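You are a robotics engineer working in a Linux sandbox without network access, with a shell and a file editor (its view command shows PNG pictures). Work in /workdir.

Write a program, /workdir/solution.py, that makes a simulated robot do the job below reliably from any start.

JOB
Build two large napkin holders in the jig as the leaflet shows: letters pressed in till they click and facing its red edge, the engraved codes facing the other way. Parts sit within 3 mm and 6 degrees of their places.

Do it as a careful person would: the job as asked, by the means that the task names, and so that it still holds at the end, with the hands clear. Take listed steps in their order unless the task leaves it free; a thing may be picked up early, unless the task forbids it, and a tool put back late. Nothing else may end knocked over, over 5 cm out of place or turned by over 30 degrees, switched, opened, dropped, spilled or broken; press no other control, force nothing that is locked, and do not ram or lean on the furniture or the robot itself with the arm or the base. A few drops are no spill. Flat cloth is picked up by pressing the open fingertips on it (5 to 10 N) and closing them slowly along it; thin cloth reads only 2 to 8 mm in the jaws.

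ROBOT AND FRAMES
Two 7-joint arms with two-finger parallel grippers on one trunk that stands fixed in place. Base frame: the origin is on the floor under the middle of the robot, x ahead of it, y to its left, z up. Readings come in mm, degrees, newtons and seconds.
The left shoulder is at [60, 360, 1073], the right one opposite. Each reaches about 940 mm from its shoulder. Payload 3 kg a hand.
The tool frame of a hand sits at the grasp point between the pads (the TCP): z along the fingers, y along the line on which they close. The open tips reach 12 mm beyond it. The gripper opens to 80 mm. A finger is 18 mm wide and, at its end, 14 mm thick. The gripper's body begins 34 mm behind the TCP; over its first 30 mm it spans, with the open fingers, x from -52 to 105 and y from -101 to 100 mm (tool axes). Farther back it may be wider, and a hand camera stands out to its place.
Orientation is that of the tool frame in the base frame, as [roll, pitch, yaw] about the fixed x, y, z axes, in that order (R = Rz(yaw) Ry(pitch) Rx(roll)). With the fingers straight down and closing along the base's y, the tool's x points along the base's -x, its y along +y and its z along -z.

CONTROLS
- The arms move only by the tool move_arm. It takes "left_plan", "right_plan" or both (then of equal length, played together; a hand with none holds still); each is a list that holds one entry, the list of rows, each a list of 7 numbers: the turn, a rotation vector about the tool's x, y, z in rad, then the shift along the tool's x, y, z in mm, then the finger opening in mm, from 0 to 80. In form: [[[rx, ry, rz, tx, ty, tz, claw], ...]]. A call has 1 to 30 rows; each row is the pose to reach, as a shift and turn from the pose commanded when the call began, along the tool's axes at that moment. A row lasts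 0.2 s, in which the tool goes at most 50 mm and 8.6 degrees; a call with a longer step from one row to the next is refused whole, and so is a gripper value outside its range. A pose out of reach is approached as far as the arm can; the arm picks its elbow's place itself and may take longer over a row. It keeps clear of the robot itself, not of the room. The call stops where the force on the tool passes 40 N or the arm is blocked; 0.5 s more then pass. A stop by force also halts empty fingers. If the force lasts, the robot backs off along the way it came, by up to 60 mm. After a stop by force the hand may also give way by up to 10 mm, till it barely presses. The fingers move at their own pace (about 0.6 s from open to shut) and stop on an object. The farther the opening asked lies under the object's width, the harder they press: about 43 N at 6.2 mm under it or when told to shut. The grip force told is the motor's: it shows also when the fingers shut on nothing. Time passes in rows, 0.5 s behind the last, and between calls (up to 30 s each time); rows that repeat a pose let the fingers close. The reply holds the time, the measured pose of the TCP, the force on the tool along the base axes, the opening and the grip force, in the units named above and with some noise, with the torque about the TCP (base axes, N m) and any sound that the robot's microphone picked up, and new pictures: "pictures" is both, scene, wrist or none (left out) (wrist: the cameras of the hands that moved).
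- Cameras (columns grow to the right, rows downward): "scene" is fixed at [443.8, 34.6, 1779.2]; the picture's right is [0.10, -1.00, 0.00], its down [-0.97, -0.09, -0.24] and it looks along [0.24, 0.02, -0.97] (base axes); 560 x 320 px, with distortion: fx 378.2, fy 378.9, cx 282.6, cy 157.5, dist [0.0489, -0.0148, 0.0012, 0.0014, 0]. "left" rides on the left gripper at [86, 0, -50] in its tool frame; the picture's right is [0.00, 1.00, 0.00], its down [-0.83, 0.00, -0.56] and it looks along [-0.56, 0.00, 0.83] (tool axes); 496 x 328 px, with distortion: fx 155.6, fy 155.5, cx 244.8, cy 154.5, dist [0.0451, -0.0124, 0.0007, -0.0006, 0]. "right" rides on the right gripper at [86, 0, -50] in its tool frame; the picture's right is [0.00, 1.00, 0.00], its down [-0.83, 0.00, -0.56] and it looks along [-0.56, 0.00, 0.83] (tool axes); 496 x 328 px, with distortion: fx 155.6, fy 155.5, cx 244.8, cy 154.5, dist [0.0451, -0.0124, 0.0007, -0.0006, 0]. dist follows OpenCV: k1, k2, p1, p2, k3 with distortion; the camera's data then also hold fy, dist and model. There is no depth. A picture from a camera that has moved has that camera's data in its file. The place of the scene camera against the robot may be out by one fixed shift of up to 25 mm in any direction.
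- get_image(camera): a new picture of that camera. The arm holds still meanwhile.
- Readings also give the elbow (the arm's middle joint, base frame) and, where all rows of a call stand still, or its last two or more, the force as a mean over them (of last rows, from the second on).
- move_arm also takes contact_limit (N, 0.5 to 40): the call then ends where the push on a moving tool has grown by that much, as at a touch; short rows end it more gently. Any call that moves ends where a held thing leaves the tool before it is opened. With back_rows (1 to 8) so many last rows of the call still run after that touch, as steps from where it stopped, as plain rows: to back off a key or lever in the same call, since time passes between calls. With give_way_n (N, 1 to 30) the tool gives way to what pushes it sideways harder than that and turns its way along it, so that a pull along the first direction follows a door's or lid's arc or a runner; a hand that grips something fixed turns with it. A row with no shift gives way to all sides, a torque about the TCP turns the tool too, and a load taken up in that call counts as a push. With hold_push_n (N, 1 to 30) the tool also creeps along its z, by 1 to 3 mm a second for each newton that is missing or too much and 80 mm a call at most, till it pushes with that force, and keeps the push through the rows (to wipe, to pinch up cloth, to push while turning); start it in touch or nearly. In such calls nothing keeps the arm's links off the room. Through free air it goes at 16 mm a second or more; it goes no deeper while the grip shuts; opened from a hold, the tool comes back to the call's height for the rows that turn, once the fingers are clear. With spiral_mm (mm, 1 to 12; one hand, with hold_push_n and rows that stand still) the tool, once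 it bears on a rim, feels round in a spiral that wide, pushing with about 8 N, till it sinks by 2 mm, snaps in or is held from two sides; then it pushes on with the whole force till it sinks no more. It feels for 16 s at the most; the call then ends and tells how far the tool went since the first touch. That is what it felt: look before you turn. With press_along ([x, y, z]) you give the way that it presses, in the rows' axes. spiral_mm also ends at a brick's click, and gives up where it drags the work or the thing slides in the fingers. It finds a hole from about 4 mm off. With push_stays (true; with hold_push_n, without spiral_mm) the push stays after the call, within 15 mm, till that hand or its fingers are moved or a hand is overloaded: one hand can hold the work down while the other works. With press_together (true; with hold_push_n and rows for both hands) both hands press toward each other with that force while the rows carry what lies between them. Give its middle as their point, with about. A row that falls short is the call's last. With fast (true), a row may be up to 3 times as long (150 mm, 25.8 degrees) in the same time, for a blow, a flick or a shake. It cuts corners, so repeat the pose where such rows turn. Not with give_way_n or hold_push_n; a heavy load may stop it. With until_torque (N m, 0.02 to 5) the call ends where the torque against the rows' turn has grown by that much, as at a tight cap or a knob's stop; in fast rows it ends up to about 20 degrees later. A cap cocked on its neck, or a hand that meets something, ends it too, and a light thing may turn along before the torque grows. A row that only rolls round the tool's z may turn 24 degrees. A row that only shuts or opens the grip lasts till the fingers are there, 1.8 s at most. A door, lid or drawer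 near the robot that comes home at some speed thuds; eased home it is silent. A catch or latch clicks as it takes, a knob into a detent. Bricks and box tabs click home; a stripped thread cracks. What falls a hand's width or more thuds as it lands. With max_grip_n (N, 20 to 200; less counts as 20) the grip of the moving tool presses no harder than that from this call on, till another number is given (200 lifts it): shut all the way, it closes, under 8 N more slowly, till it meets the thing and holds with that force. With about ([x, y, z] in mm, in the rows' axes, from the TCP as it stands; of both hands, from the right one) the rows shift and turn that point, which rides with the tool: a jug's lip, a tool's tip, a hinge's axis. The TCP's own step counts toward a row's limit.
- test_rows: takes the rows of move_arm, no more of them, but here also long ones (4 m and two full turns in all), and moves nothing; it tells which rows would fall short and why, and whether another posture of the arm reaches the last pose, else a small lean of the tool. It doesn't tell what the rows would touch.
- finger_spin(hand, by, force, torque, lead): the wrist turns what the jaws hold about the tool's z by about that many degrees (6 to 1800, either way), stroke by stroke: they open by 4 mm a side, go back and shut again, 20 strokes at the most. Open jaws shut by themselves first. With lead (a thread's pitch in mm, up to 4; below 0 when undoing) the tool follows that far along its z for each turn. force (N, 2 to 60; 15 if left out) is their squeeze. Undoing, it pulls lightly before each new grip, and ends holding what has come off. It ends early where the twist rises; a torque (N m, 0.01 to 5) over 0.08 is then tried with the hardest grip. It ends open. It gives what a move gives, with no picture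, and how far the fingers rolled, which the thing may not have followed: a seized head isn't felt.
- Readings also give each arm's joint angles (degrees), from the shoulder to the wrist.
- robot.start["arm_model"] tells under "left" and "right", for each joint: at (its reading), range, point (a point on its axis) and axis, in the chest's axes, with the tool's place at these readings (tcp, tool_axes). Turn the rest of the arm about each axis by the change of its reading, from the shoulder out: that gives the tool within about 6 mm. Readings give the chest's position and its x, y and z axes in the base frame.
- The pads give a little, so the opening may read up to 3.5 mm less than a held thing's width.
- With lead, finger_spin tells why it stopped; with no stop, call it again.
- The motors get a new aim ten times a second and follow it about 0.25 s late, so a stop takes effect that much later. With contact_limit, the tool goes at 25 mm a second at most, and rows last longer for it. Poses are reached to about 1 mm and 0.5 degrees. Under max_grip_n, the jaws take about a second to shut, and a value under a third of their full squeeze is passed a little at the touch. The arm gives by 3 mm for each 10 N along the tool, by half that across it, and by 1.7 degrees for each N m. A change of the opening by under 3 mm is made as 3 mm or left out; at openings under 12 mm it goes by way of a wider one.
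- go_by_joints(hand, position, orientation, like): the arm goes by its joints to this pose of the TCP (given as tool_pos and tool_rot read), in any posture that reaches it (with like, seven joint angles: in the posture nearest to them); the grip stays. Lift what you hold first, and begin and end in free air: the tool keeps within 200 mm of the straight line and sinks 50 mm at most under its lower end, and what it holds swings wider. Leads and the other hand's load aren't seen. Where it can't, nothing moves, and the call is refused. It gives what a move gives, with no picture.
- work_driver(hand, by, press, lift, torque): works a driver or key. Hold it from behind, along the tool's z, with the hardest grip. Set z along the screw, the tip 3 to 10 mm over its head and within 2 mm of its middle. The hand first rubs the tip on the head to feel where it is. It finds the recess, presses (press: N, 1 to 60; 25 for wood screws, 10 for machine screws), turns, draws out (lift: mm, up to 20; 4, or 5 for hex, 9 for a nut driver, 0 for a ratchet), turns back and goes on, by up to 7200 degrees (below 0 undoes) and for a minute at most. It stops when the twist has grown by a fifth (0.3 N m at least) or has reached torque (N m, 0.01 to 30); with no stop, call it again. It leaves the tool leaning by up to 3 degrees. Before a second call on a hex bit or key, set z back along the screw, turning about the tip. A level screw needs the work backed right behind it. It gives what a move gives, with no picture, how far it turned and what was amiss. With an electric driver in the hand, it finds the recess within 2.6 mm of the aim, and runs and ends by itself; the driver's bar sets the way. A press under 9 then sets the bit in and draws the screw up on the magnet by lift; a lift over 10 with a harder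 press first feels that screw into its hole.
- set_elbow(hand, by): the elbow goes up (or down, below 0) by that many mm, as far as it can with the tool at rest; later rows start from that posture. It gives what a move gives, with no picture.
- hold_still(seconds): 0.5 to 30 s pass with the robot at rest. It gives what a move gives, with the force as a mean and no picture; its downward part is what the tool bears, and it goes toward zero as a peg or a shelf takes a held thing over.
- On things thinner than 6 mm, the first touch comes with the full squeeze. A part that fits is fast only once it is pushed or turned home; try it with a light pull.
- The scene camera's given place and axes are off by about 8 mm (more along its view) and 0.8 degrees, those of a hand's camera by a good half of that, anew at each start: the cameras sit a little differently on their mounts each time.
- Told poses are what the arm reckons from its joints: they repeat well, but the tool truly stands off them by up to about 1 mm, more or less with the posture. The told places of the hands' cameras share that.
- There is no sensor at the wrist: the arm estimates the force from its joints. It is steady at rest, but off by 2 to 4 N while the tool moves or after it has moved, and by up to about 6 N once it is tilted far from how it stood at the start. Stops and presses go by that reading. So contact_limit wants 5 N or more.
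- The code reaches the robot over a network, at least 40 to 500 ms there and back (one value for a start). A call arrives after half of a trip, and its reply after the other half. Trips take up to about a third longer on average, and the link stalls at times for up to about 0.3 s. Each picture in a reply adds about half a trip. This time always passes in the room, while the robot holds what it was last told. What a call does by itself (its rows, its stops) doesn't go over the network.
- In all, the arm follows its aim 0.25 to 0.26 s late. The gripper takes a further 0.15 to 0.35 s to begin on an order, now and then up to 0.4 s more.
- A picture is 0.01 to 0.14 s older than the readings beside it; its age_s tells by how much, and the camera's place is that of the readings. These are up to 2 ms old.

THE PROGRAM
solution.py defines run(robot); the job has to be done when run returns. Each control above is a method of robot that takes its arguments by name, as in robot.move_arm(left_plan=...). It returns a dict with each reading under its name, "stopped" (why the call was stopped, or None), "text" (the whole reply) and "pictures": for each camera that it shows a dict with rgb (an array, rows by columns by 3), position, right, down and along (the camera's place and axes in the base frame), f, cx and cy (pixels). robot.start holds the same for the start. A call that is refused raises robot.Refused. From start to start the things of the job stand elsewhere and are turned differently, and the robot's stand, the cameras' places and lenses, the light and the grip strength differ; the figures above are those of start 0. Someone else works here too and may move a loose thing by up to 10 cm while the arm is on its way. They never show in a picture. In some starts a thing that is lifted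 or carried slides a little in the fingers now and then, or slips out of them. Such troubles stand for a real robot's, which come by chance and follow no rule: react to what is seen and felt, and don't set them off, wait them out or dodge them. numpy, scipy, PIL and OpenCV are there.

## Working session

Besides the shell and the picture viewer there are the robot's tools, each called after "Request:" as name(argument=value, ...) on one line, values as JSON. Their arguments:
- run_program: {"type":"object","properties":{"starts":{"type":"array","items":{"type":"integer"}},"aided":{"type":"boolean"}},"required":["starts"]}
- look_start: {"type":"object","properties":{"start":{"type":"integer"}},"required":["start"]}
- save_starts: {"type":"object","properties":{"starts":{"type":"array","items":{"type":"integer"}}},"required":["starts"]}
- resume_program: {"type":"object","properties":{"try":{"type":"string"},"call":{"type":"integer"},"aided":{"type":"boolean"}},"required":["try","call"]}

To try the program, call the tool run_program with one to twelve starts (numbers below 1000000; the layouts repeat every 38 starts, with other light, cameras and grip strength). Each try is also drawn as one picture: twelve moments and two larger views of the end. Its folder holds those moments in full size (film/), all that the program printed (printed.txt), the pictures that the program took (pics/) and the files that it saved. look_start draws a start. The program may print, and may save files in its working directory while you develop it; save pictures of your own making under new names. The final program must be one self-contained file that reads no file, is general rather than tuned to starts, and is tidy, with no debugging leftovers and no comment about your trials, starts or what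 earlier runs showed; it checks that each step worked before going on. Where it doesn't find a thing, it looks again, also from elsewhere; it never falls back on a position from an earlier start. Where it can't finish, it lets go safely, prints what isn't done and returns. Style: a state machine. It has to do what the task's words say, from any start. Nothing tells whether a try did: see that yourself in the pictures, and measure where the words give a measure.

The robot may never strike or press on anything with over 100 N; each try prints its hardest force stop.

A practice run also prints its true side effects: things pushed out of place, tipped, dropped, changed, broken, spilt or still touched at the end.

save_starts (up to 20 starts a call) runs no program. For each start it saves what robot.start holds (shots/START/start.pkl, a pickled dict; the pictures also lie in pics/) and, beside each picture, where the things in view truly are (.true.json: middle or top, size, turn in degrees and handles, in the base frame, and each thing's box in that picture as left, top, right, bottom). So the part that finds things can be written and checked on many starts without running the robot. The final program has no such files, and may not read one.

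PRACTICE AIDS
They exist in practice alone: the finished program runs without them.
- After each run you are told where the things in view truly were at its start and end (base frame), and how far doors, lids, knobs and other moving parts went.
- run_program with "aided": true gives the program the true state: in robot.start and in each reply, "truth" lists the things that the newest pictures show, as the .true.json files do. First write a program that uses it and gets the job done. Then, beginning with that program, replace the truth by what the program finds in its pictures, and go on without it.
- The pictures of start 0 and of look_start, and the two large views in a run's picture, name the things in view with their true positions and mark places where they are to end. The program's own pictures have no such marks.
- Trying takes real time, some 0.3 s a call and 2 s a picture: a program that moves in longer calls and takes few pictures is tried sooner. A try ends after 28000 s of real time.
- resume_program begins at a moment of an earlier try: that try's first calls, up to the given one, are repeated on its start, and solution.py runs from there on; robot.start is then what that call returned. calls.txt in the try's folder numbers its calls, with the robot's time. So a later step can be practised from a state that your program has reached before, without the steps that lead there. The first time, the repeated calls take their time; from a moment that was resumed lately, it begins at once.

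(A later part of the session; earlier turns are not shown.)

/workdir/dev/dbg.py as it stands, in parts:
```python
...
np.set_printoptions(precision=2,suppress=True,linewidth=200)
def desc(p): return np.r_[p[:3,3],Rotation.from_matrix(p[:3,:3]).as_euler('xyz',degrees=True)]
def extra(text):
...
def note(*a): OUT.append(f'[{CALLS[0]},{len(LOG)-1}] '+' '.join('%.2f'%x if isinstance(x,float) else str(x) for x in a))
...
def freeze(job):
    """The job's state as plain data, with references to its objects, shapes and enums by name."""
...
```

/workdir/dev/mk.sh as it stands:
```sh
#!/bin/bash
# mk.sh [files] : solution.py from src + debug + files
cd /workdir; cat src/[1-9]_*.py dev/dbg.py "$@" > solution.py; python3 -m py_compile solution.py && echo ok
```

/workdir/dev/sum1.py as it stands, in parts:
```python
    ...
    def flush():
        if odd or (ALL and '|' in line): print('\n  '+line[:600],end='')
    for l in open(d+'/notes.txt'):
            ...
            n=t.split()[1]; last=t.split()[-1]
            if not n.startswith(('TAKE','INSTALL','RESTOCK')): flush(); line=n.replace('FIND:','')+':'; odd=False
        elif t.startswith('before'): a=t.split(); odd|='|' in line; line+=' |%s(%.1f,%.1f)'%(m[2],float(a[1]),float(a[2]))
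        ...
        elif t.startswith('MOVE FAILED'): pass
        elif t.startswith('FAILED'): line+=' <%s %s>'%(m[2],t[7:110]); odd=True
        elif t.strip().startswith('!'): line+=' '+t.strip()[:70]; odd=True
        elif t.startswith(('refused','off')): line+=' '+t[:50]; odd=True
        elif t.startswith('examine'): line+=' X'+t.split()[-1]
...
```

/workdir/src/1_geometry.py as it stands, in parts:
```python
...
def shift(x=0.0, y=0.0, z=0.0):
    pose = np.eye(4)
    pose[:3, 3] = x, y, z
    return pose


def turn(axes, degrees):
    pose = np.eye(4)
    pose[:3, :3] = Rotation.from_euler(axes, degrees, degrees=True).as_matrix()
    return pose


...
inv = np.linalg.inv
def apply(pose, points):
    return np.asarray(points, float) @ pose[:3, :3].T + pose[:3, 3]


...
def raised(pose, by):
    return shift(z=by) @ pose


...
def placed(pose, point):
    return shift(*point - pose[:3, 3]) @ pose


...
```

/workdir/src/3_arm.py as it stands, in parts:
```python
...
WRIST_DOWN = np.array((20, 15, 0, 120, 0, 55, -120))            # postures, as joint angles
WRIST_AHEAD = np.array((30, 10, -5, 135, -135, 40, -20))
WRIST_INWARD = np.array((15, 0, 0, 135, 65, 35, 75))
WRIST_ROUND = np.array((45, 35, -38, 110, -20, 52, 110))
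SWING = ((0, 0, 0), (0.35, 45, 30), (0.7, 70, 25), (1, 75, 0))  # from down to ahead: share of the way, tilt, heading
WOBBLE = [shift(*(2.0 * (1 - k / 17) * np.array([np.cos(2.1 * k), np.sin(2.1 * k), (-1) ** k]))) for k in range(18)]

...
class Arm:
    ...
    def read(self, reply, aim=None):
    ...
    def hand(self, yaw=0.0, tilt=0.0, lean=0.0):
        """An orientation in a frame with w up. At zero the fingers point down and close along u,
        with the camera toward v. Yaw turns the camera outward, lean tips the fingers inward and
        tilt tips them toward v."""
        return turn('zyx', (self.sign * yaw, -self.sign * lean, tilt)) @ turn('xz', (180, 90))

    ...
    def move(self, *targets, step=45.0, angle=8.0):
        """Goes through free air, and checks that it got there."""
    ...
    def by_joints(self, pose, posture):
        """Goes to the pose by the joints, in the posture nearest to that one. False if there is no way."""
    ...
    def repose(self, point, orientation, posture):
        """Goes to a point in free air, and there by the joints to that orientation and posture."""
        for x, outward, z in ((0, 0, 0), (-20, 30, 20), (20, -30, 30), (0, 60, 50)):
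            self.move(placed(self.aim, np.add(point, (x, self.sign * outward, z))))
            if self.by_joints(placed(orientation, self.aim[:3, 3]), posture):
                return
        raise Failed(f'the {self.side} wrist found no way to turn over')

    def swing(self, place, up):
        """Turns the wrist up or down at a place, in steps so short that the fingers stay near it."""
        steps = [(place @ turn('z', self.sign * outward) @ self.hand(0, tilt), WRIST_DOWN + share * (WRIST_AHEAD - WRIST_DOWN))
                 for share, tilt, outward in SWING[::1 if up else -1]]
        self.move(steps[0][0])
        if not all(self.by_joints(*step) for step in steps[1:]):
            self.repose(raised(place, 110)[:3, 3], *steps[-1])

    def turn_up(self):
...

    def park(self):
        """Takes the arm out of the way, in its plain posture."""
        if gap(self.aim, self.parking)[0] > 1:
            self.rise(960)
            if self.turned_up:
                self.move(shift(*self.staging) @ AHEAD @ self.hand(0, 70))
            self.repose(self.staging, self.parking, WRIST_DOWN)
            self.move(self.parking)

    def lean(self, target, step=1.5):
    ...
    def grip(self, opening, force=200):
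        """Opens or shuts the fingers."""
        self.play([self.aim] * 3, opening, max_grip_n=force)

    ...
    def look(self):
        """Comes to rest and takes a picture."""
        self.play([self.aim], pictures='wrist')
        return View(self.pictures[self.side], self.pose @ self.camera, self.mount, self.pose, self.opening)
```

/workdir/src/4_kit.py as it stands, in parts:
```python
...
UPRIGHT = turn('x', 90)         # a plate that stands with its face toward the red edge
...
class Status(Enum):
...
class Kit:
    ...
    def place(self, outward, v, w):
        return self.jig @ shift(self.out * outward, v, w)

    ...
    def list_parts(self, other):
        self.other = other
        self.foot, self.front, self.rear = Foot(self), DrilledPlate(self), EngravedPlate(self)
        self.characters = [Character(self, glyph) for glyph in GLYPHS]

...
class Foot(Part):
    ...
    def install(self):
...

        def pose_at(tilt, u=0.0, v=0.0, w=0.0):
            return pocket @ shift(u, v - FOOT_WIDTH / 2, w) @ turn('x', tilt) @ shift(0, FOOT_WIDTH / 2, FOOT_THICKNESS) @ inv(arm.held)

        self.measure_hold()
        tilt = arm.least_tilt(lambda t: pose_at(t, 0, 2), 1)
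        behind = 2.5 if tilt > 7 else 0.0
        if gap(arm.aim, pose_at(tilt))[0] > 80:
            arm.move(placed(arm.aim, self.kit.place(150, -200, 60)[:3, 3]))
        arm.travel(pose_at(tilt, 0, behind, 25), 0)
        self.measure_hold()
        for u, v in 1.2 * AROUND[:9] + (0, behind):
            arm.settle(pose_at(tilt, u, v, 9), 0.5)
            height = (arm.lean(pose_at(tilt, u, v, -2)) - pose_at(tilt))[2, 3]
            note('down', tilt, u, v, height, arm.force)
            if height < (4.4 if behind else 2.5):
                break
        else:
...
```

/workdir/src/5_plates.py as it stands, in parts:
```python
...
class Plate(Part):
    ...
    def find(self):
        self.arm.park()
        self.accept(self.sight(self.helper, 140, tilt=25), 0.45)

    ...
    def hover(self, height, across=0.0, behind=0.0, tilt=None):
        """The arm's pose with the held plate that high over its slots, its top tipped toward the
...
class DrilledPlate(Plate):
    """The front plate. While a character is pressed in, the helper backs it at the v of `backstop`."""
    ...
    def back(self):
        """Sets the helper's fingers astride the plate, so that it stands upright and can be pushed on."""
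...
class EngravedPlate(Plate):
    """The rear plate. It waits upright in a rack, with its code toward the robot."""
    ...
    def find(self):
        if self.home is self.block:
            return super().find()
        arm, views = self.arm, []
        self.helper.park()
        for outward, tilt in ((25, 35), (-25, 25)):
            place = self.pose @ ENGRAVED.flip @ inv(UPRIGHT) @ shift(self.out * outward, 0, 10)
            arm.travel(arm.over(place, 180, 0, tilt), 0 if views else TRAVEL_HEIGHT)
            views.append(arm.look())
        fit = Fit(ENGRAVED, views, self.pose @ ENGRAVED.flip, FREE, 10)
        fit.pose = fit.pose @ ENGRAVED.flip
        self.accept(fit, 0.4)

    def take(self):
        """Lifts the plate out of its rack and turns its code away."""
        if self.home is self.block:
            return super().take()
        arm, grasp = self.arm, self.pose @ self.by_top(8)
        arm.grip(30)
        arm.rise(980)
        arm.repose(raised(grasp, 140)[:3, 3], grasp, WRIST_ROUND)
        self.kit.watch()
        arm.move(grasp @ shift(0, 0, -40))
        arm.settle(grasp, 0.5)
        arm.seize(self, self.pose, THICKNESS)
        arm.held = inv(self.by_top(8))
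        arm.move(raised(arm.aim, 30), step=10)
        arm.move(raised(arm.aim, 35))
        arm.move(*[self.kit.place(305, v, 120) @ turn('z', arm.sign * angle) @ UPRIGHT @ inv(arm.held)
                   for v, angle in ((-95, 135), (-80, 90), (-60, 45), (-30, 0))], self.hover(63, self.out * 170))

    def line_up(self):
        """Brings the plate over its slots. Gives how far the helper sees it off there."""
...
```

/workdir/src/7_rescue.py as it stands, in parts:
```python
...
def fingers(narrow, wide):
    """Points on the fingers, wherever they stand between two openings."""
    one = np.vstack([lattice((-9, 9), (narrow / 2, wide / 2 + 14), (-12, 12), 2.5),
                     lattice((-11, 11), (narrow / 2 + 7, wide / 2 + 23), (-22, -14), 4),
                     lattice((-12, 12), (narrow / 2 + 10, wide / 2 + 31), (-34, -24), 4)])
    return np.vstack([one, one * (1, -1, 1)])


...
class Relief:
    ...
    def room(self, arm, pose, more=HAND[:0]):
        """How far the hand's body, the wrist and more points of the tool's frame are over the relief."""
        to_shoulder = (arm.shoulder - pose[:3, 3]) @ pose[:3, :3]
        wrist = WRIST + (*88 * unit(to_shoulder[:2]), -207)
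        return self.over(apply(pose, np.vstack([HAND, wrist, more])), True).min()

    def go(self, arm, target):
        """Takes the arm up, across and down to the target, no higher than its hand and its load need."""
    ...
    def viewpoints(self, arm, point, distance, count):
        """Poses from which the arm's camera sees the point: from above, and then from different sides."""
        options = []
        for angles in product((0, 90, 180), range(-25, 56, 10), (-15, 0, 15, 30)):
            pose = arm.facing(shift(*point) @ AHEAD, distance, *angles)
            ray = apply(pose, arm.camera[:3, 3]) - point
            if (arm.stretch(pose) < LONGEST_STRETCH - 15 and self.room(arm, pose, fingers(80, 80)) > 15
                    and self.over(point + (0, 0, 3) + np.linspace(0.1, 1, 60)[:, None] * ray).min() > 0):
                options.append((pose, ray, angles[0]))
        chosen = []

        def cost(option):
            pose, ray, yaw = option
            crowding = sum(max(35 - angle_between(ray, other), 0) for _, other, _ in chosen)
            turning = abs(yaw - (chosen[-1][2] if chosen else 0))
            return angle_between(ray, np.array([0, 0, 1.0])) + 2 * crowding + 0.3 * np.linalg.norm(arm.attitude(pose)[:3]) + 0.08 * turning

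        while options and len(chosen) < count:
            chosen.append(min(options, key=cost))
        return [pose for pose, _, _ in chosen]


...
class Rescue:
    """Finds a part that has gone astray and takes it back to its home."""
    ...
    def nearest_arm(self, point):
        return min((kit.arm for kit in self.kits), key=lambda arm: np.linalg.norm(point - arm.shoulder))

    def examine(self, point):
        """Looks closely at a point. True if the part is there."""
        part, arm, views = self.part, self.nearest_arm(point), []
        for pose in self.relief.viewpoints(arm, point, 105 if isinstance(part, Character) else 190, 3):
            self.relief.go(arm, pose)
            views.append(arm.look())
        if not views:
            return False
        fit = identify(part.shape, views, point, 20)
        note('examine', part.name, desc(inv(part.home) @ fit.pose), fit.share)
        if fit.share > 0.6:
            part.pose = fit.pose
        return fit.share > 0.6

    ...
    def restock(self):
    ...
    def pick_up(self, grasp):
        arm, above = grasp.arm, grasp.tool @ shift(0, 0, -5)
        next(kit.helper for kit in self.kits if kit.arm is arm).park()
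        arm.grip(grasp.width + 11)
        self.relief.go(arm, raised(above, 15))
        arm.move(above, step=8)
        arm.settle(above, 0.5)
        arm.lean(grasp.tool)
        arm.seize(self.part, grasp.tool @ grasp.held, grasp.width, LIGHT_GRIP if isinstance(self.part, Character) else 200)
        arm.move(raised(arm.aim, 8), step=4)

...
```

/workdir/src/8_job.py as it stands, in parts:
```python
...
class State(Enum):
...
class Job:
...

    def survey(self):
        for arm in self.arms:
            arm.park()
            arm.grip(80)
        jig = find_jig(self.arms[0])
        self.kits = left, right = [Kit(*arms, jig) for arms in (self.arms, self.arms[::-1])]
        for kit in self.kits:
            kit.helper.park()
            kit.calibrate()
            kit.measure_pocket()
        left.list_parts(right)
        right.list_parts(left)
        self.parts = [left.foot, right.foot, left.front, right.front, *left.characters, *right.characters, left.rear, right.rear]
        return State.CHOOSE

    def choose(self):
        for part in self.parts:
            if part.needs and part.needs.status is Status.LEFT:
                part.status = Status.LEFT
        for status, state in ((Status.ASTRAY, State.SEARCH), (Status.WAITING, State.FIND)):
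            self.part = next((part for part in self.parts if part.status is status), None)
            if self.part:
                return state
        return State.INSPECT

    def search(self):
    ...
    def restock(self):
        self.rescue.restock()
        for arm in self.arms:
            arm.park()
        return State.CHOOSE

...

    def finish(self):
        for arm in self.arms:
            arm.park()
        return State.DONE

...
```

```bash
cd /workdir; python3 - <<'E'
import re
def sub(f,a,b):
    s=open(f).read(); assert s.count(a)==1,(f,a,s.count(a)); open(f,'w').write(s.replace(a,b))
sub('src/4_kit.py',"""        self.foot, self.front, self.rear = Foot(self), DrilledPlate(self), EngravedPlate(self)
""","""        self.foot = Foot(self)
        self.front = DrilledPlate(self)
        self.rear = EngravedPlate(self)
""")
sub('src/4_kit.py',"""            arm.move(placed(arm.aim, self.kit.place(150, -200, 60)[:3, 3]))
""","""            arm.move(*[placed(arm.aim, self.kit.place(70, v, 45)[:3, 3]) for v in (-200, -65)])
""")
sub('src/3_arm.py','''    def swing(self, place, up):
        """Turns the wrist up or down at a place, in steps so short that the fingers stay near it."""
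        steps = [(place @ turn('z', self.sign * outward) @ self.hand(0, tilt), WRIST_DOWN + share * (WRIST_AHEAD - WRIST_DOWN))
                 for share, tilt, outward in SWING[::1 if up else -1]]
        self.move(steps[0][0])
        if not all(self.by_joints(*step) for step in steps[1:]):
            self.repose(raised(place, 110)[:3, 3], *steps[-1])
''','''    def by_steps(self, steps):
        """Turns the wrist through (pose, posture) steps at one place, so short that the fingers stay near it."""
        self.move(steps[0][0])
        if not all(self.by_joints(*step) for step in steps[1:]):
            self.repose(raised(self.aim, 110)[:3, 3], *steps[-1])

    def swing(self, place, up):
        """Turns the fingers from down to ahead, or back."""
        self.by_steps([(place @ turn('z', self.sign * outward) @ self.hand(0, tilt), WRIST_DOWN + share * (WRIST_AHEAD - WRIST_DOWN))
                       for share, tilt, outward in SWING[::1 if up else -1]])
''')
sub('src/3_arm.py',"""WRIST_ROUND = np.array((45, 35, -38, 110, -20, 52, 110))
""","""WRIST_ROUND = np.array((45, 35, -38, 110, -20, 52, 110))
WRIST_LEANING = np.array((10, 20, -5, 115, 45, 55, -115))
""")
sub('src/5_plates.py',"""        arm.move(raised(arm.aim, 35))
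        arm.move(*[self.kit.place(305, v, 120) @ turn('z', arm.sign * angle) @ UPRIGHT @ inv(arm.held)
                   for v, angle in ((-95, 135), (-80, 90), (-60, 45), (-30, 0))], self.hover(63, self.out * 170))
""","""        arm.move(raised(arm.aim, 35))
        arm.by_steps([(self.kit.place(300, -130, 212) @ arm.hand(270 - 180 * share, 0, 70 * share - 35),
                       WRIST_ROUND + share * (WRIST_LEANING - WRIST_ROUND)) for share in (0, 0.5, 1)])
        arm.move(self.hover(70, self.out * 170))
""")
sub('src/5_plates.py',"""        self.helper.park()
        for outward, tilt in ((25, 35), (-25, 25)):""","""        for hand in (arm, self.helper):
            hand.park()
        for outward, tilt in ((25, 35), (-25, 25)):""")
sub('src/7_rescue.py',"self.room(arm, pose, fingers(80, 80)) > 15","self.room(arm, pose, fingers(0, 80)) > 15")
sub('src/7_rescue.py','''    def examine(self, point):
        """Looks closely at a point. True if the part is there."""
        part, arm, views = self.part, self.nearest_arm(point), []
        for pose in self.relief.viewpoints(arm, point, 105 if isinstance(part, Character) else 190, 3):
            self.relief.go(arm, pose)
            views.append(arm.look())
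''','''    def take_over(self, arm):
        """Gives the room to this arm."""
        next(kit.helper for kit in self.kits if kit.arm is arm).park()

    def look_at(self, point, distance, count):
        arm, views = self.nearest_arm(point), []
        self.take_over(arm)
        for pose in self.relief.viewpoints(arm, point, distance, count):
            self.relief.go(arm, pose)
            arm.grip(80)
            views.append(arm.look())
        return views

    def examine(self, point):
        """Looks closely at a point. True if the part is there."""
        part = self.part
        views = self.look_at(point, 105 if isinstance(part, Character) else 190, 3)
''')
sub('src/7_rescue.py',"        next(kit.helper for kit in self.kits if kit.arm is arm).park()\n        arm.grip(grasp","        self.take_over(arm)\n        arm.grip(grasp")
sub('src/8_job.py',"""        for part in self.parts:
            if part.needs and part.needs.status is Status.LEFT:
                part.status = Status.LEFT
        for status, state in ((Status.ASTRAY, State.SEARCH), (Status.WAITING, State.FIND)):
            self.part = next((part for part in self.parts if part.status is status), None)
            if self.part:
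                return state
        return State.INSPECT
""","""        astray = [part for part in self.parts if part.status is Status.ASTRAY]
        ready = [part for part in self.parts if part.status is Status.WAITING and (not part.needs or part.needs.status is Status.FITTED)]
        self.part = next(iter(astray + ready), None)
        return State.SEARCH if astray else State.FIND if ready else State.INSPECT
""")
sub('src/8_job.py',"""        for arm in self.arms:
            arm.park()
        self.rescue.search()""","""        self.park()
        self.rescue.search()""")
sub('src/8_job.py',"""        self.rescue.restock()
        for arm in self.arms:
            arm.park()
""","""        self.rescue.restock()
        self.park()
""")
sub('src/8_job.py',"""    def finish(self):
        for arm in self.arms:
            arm.park()
""","""    def finish(self):
        self.park()
""")
sub('src/8_job.py',"""    def survey(self):
        for arm in self.arms:
            arm.park()
            arm.grip(80)
""","""    def park(self):
        for arm in sorted(self.arms, key=lambda arm: not arm.turned_up):
            arm.park()

    def survey(self):
        self.park()
        for arm in self.arms:
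            arm.grip(80)
""")
sub('dev/dbg.py',"def desc(p)","_print=print\ndef print(*a):\n    if not str(a[0]).endswith('XX') and ('):' not in str(a[0]) or globals().get('LOUD')): _print(*a)\ndef desc(p)")
E
cat > dev/collect.py <<'E'

TNAME={'foot':'foot','drilled':'drilled','engraved':'engraved','8':'eight','5':'five','K':'letter k','N':'letter n'}
def tname(part): return next(v for k,v in TNAME.items() if k in part.name.split())
SETS=[]
def gather(job,part):
    """overview and close views of a dropped part, found by the truth"""
    r=Rescue(part,job.kits,job.parts); job.park(); kit=min(job.kits,key=lambda k:np.linalg.norm(k.pocket[:3,3]-part.pose[:3,3]))
    over=[v for w in (-170,30) for v in r.look_at(kit.place(180,w,0)[:3,3],260,1)]
    T=[t for v in over for t in v.truth if tname(part) in t['name']]
    known=np.array([p.pose[:3,3] for p in job.parts if p is not part and tname(p)==tname(part) and p.status is not Status.ASTRAY])
    T=[t for t in T if not len(known) or np.linalg.norm(known-t['centre'],axis=1).min()>14]
    if not T: note('GATHER none',part.name); return
    t=min(T,key=lambda t:np.linalg.norm(part.pose[:3,3]-t['centre']))
    note('GATHER',part.name,'lost',apply(inv(kit.jig),part.pose[:3,3]).round(),'lies',apply(inv(kit.jig),t['centre']).round(),t['yaw'],t['tilt'])
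    close=r.look_at(np.array(t['centre'],float),105 if isinstance(part,Character) else 190,4) if t['centre'][2]>700 else []
    SETS.append(dict(job=freeze(job),part=job.parts.index(part),truth=t,over=[v.idx for v in over],close=[v.idx for v in close]))
    pickle.dump(SETS,open('sets.pkl','wb'))
    part.pose=shift(*t['centre']); job.park()
_search=Job.search
def search(self):
    if self.part.failures==0: return _search(self)
    gather(self,self.part); self.part.status=Status.LEFT
    return State.CHOOSE
Job.search=search
E
python3 - <<'E'
s=open('/workdir/dev/sum1.py').read()
s=s.replace("elif t.startswith('FAILED'): line+=' <%s %s>'%(m[2],t[7:110]); odd=True","elif t.startswith('FAILED'): line+=' <%s %s>'%(m[2],t.split()[1][:4]+' '+re.sub(r'^.*?(it |its |the (left|right) (arm|hand|wrist)|there )',r'\\1',t)[:48]); odd=True\n        elif t.startswith('GATHER'): line+=' G'+re.sub(r'[ .]+',' ',t[t.find('lost'):]); odd=True")
s=s.replace("elif t.strip().startswith('!'): line+=' '+t.strip()[:70]; odd=True","elif t.strip().startswith('!'): line+=' !'+(re.search(r'at \\d+ N',t)[0][3:] if 'its limit' in t else 'reach:'+re.search(r'\\(row \\d+: (.{0,25})',t)[1] if 'out of reach' in t else 'lost' if 'left the tool' in t else t.strip()[2:40]); odd=True")
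s=s.replace("elif t.startswith(('refused','off')): line+=' '+t[:50]; odd=True","elif t.startswith(('refused','off')): line+=' '+t[:3]; odd=True")
s=s.replace("line[:600]","line[:330]").replace("not n.startswith(('TAKE','INSTALL','RESTOCK'))","not n.startswith(('TAKE','INSTALL','RESTOCK','RECOVER'))")
open('/workdir/dev/sum1.py','w').write(s)
E
dev/mk.sh dev/collect.py; python3 dev/sum1.py 069_start7
```

```text
ok
## s/069_start7 
  left_foot: !51 N <35 INST the left arm did not get to its pose (stopped in> !46 N <36 INST the left arm did not get to its pose (stopped in> !50 N <37 INST the left arm did not get to its pose (stopped in> !60 N <38 INST the left arm did not get to its pose (stopped in> d
  right_foot: !48 N <44 INST the right arm did not get to its pose (stopped i> !56 N <45 INST the right arm did not get to its pose (stopped i> !46 N <46 INST the right arm did not get to its pose (stopped i> d
  left_engraved_plate: i i i i i
  end 1980 s
```

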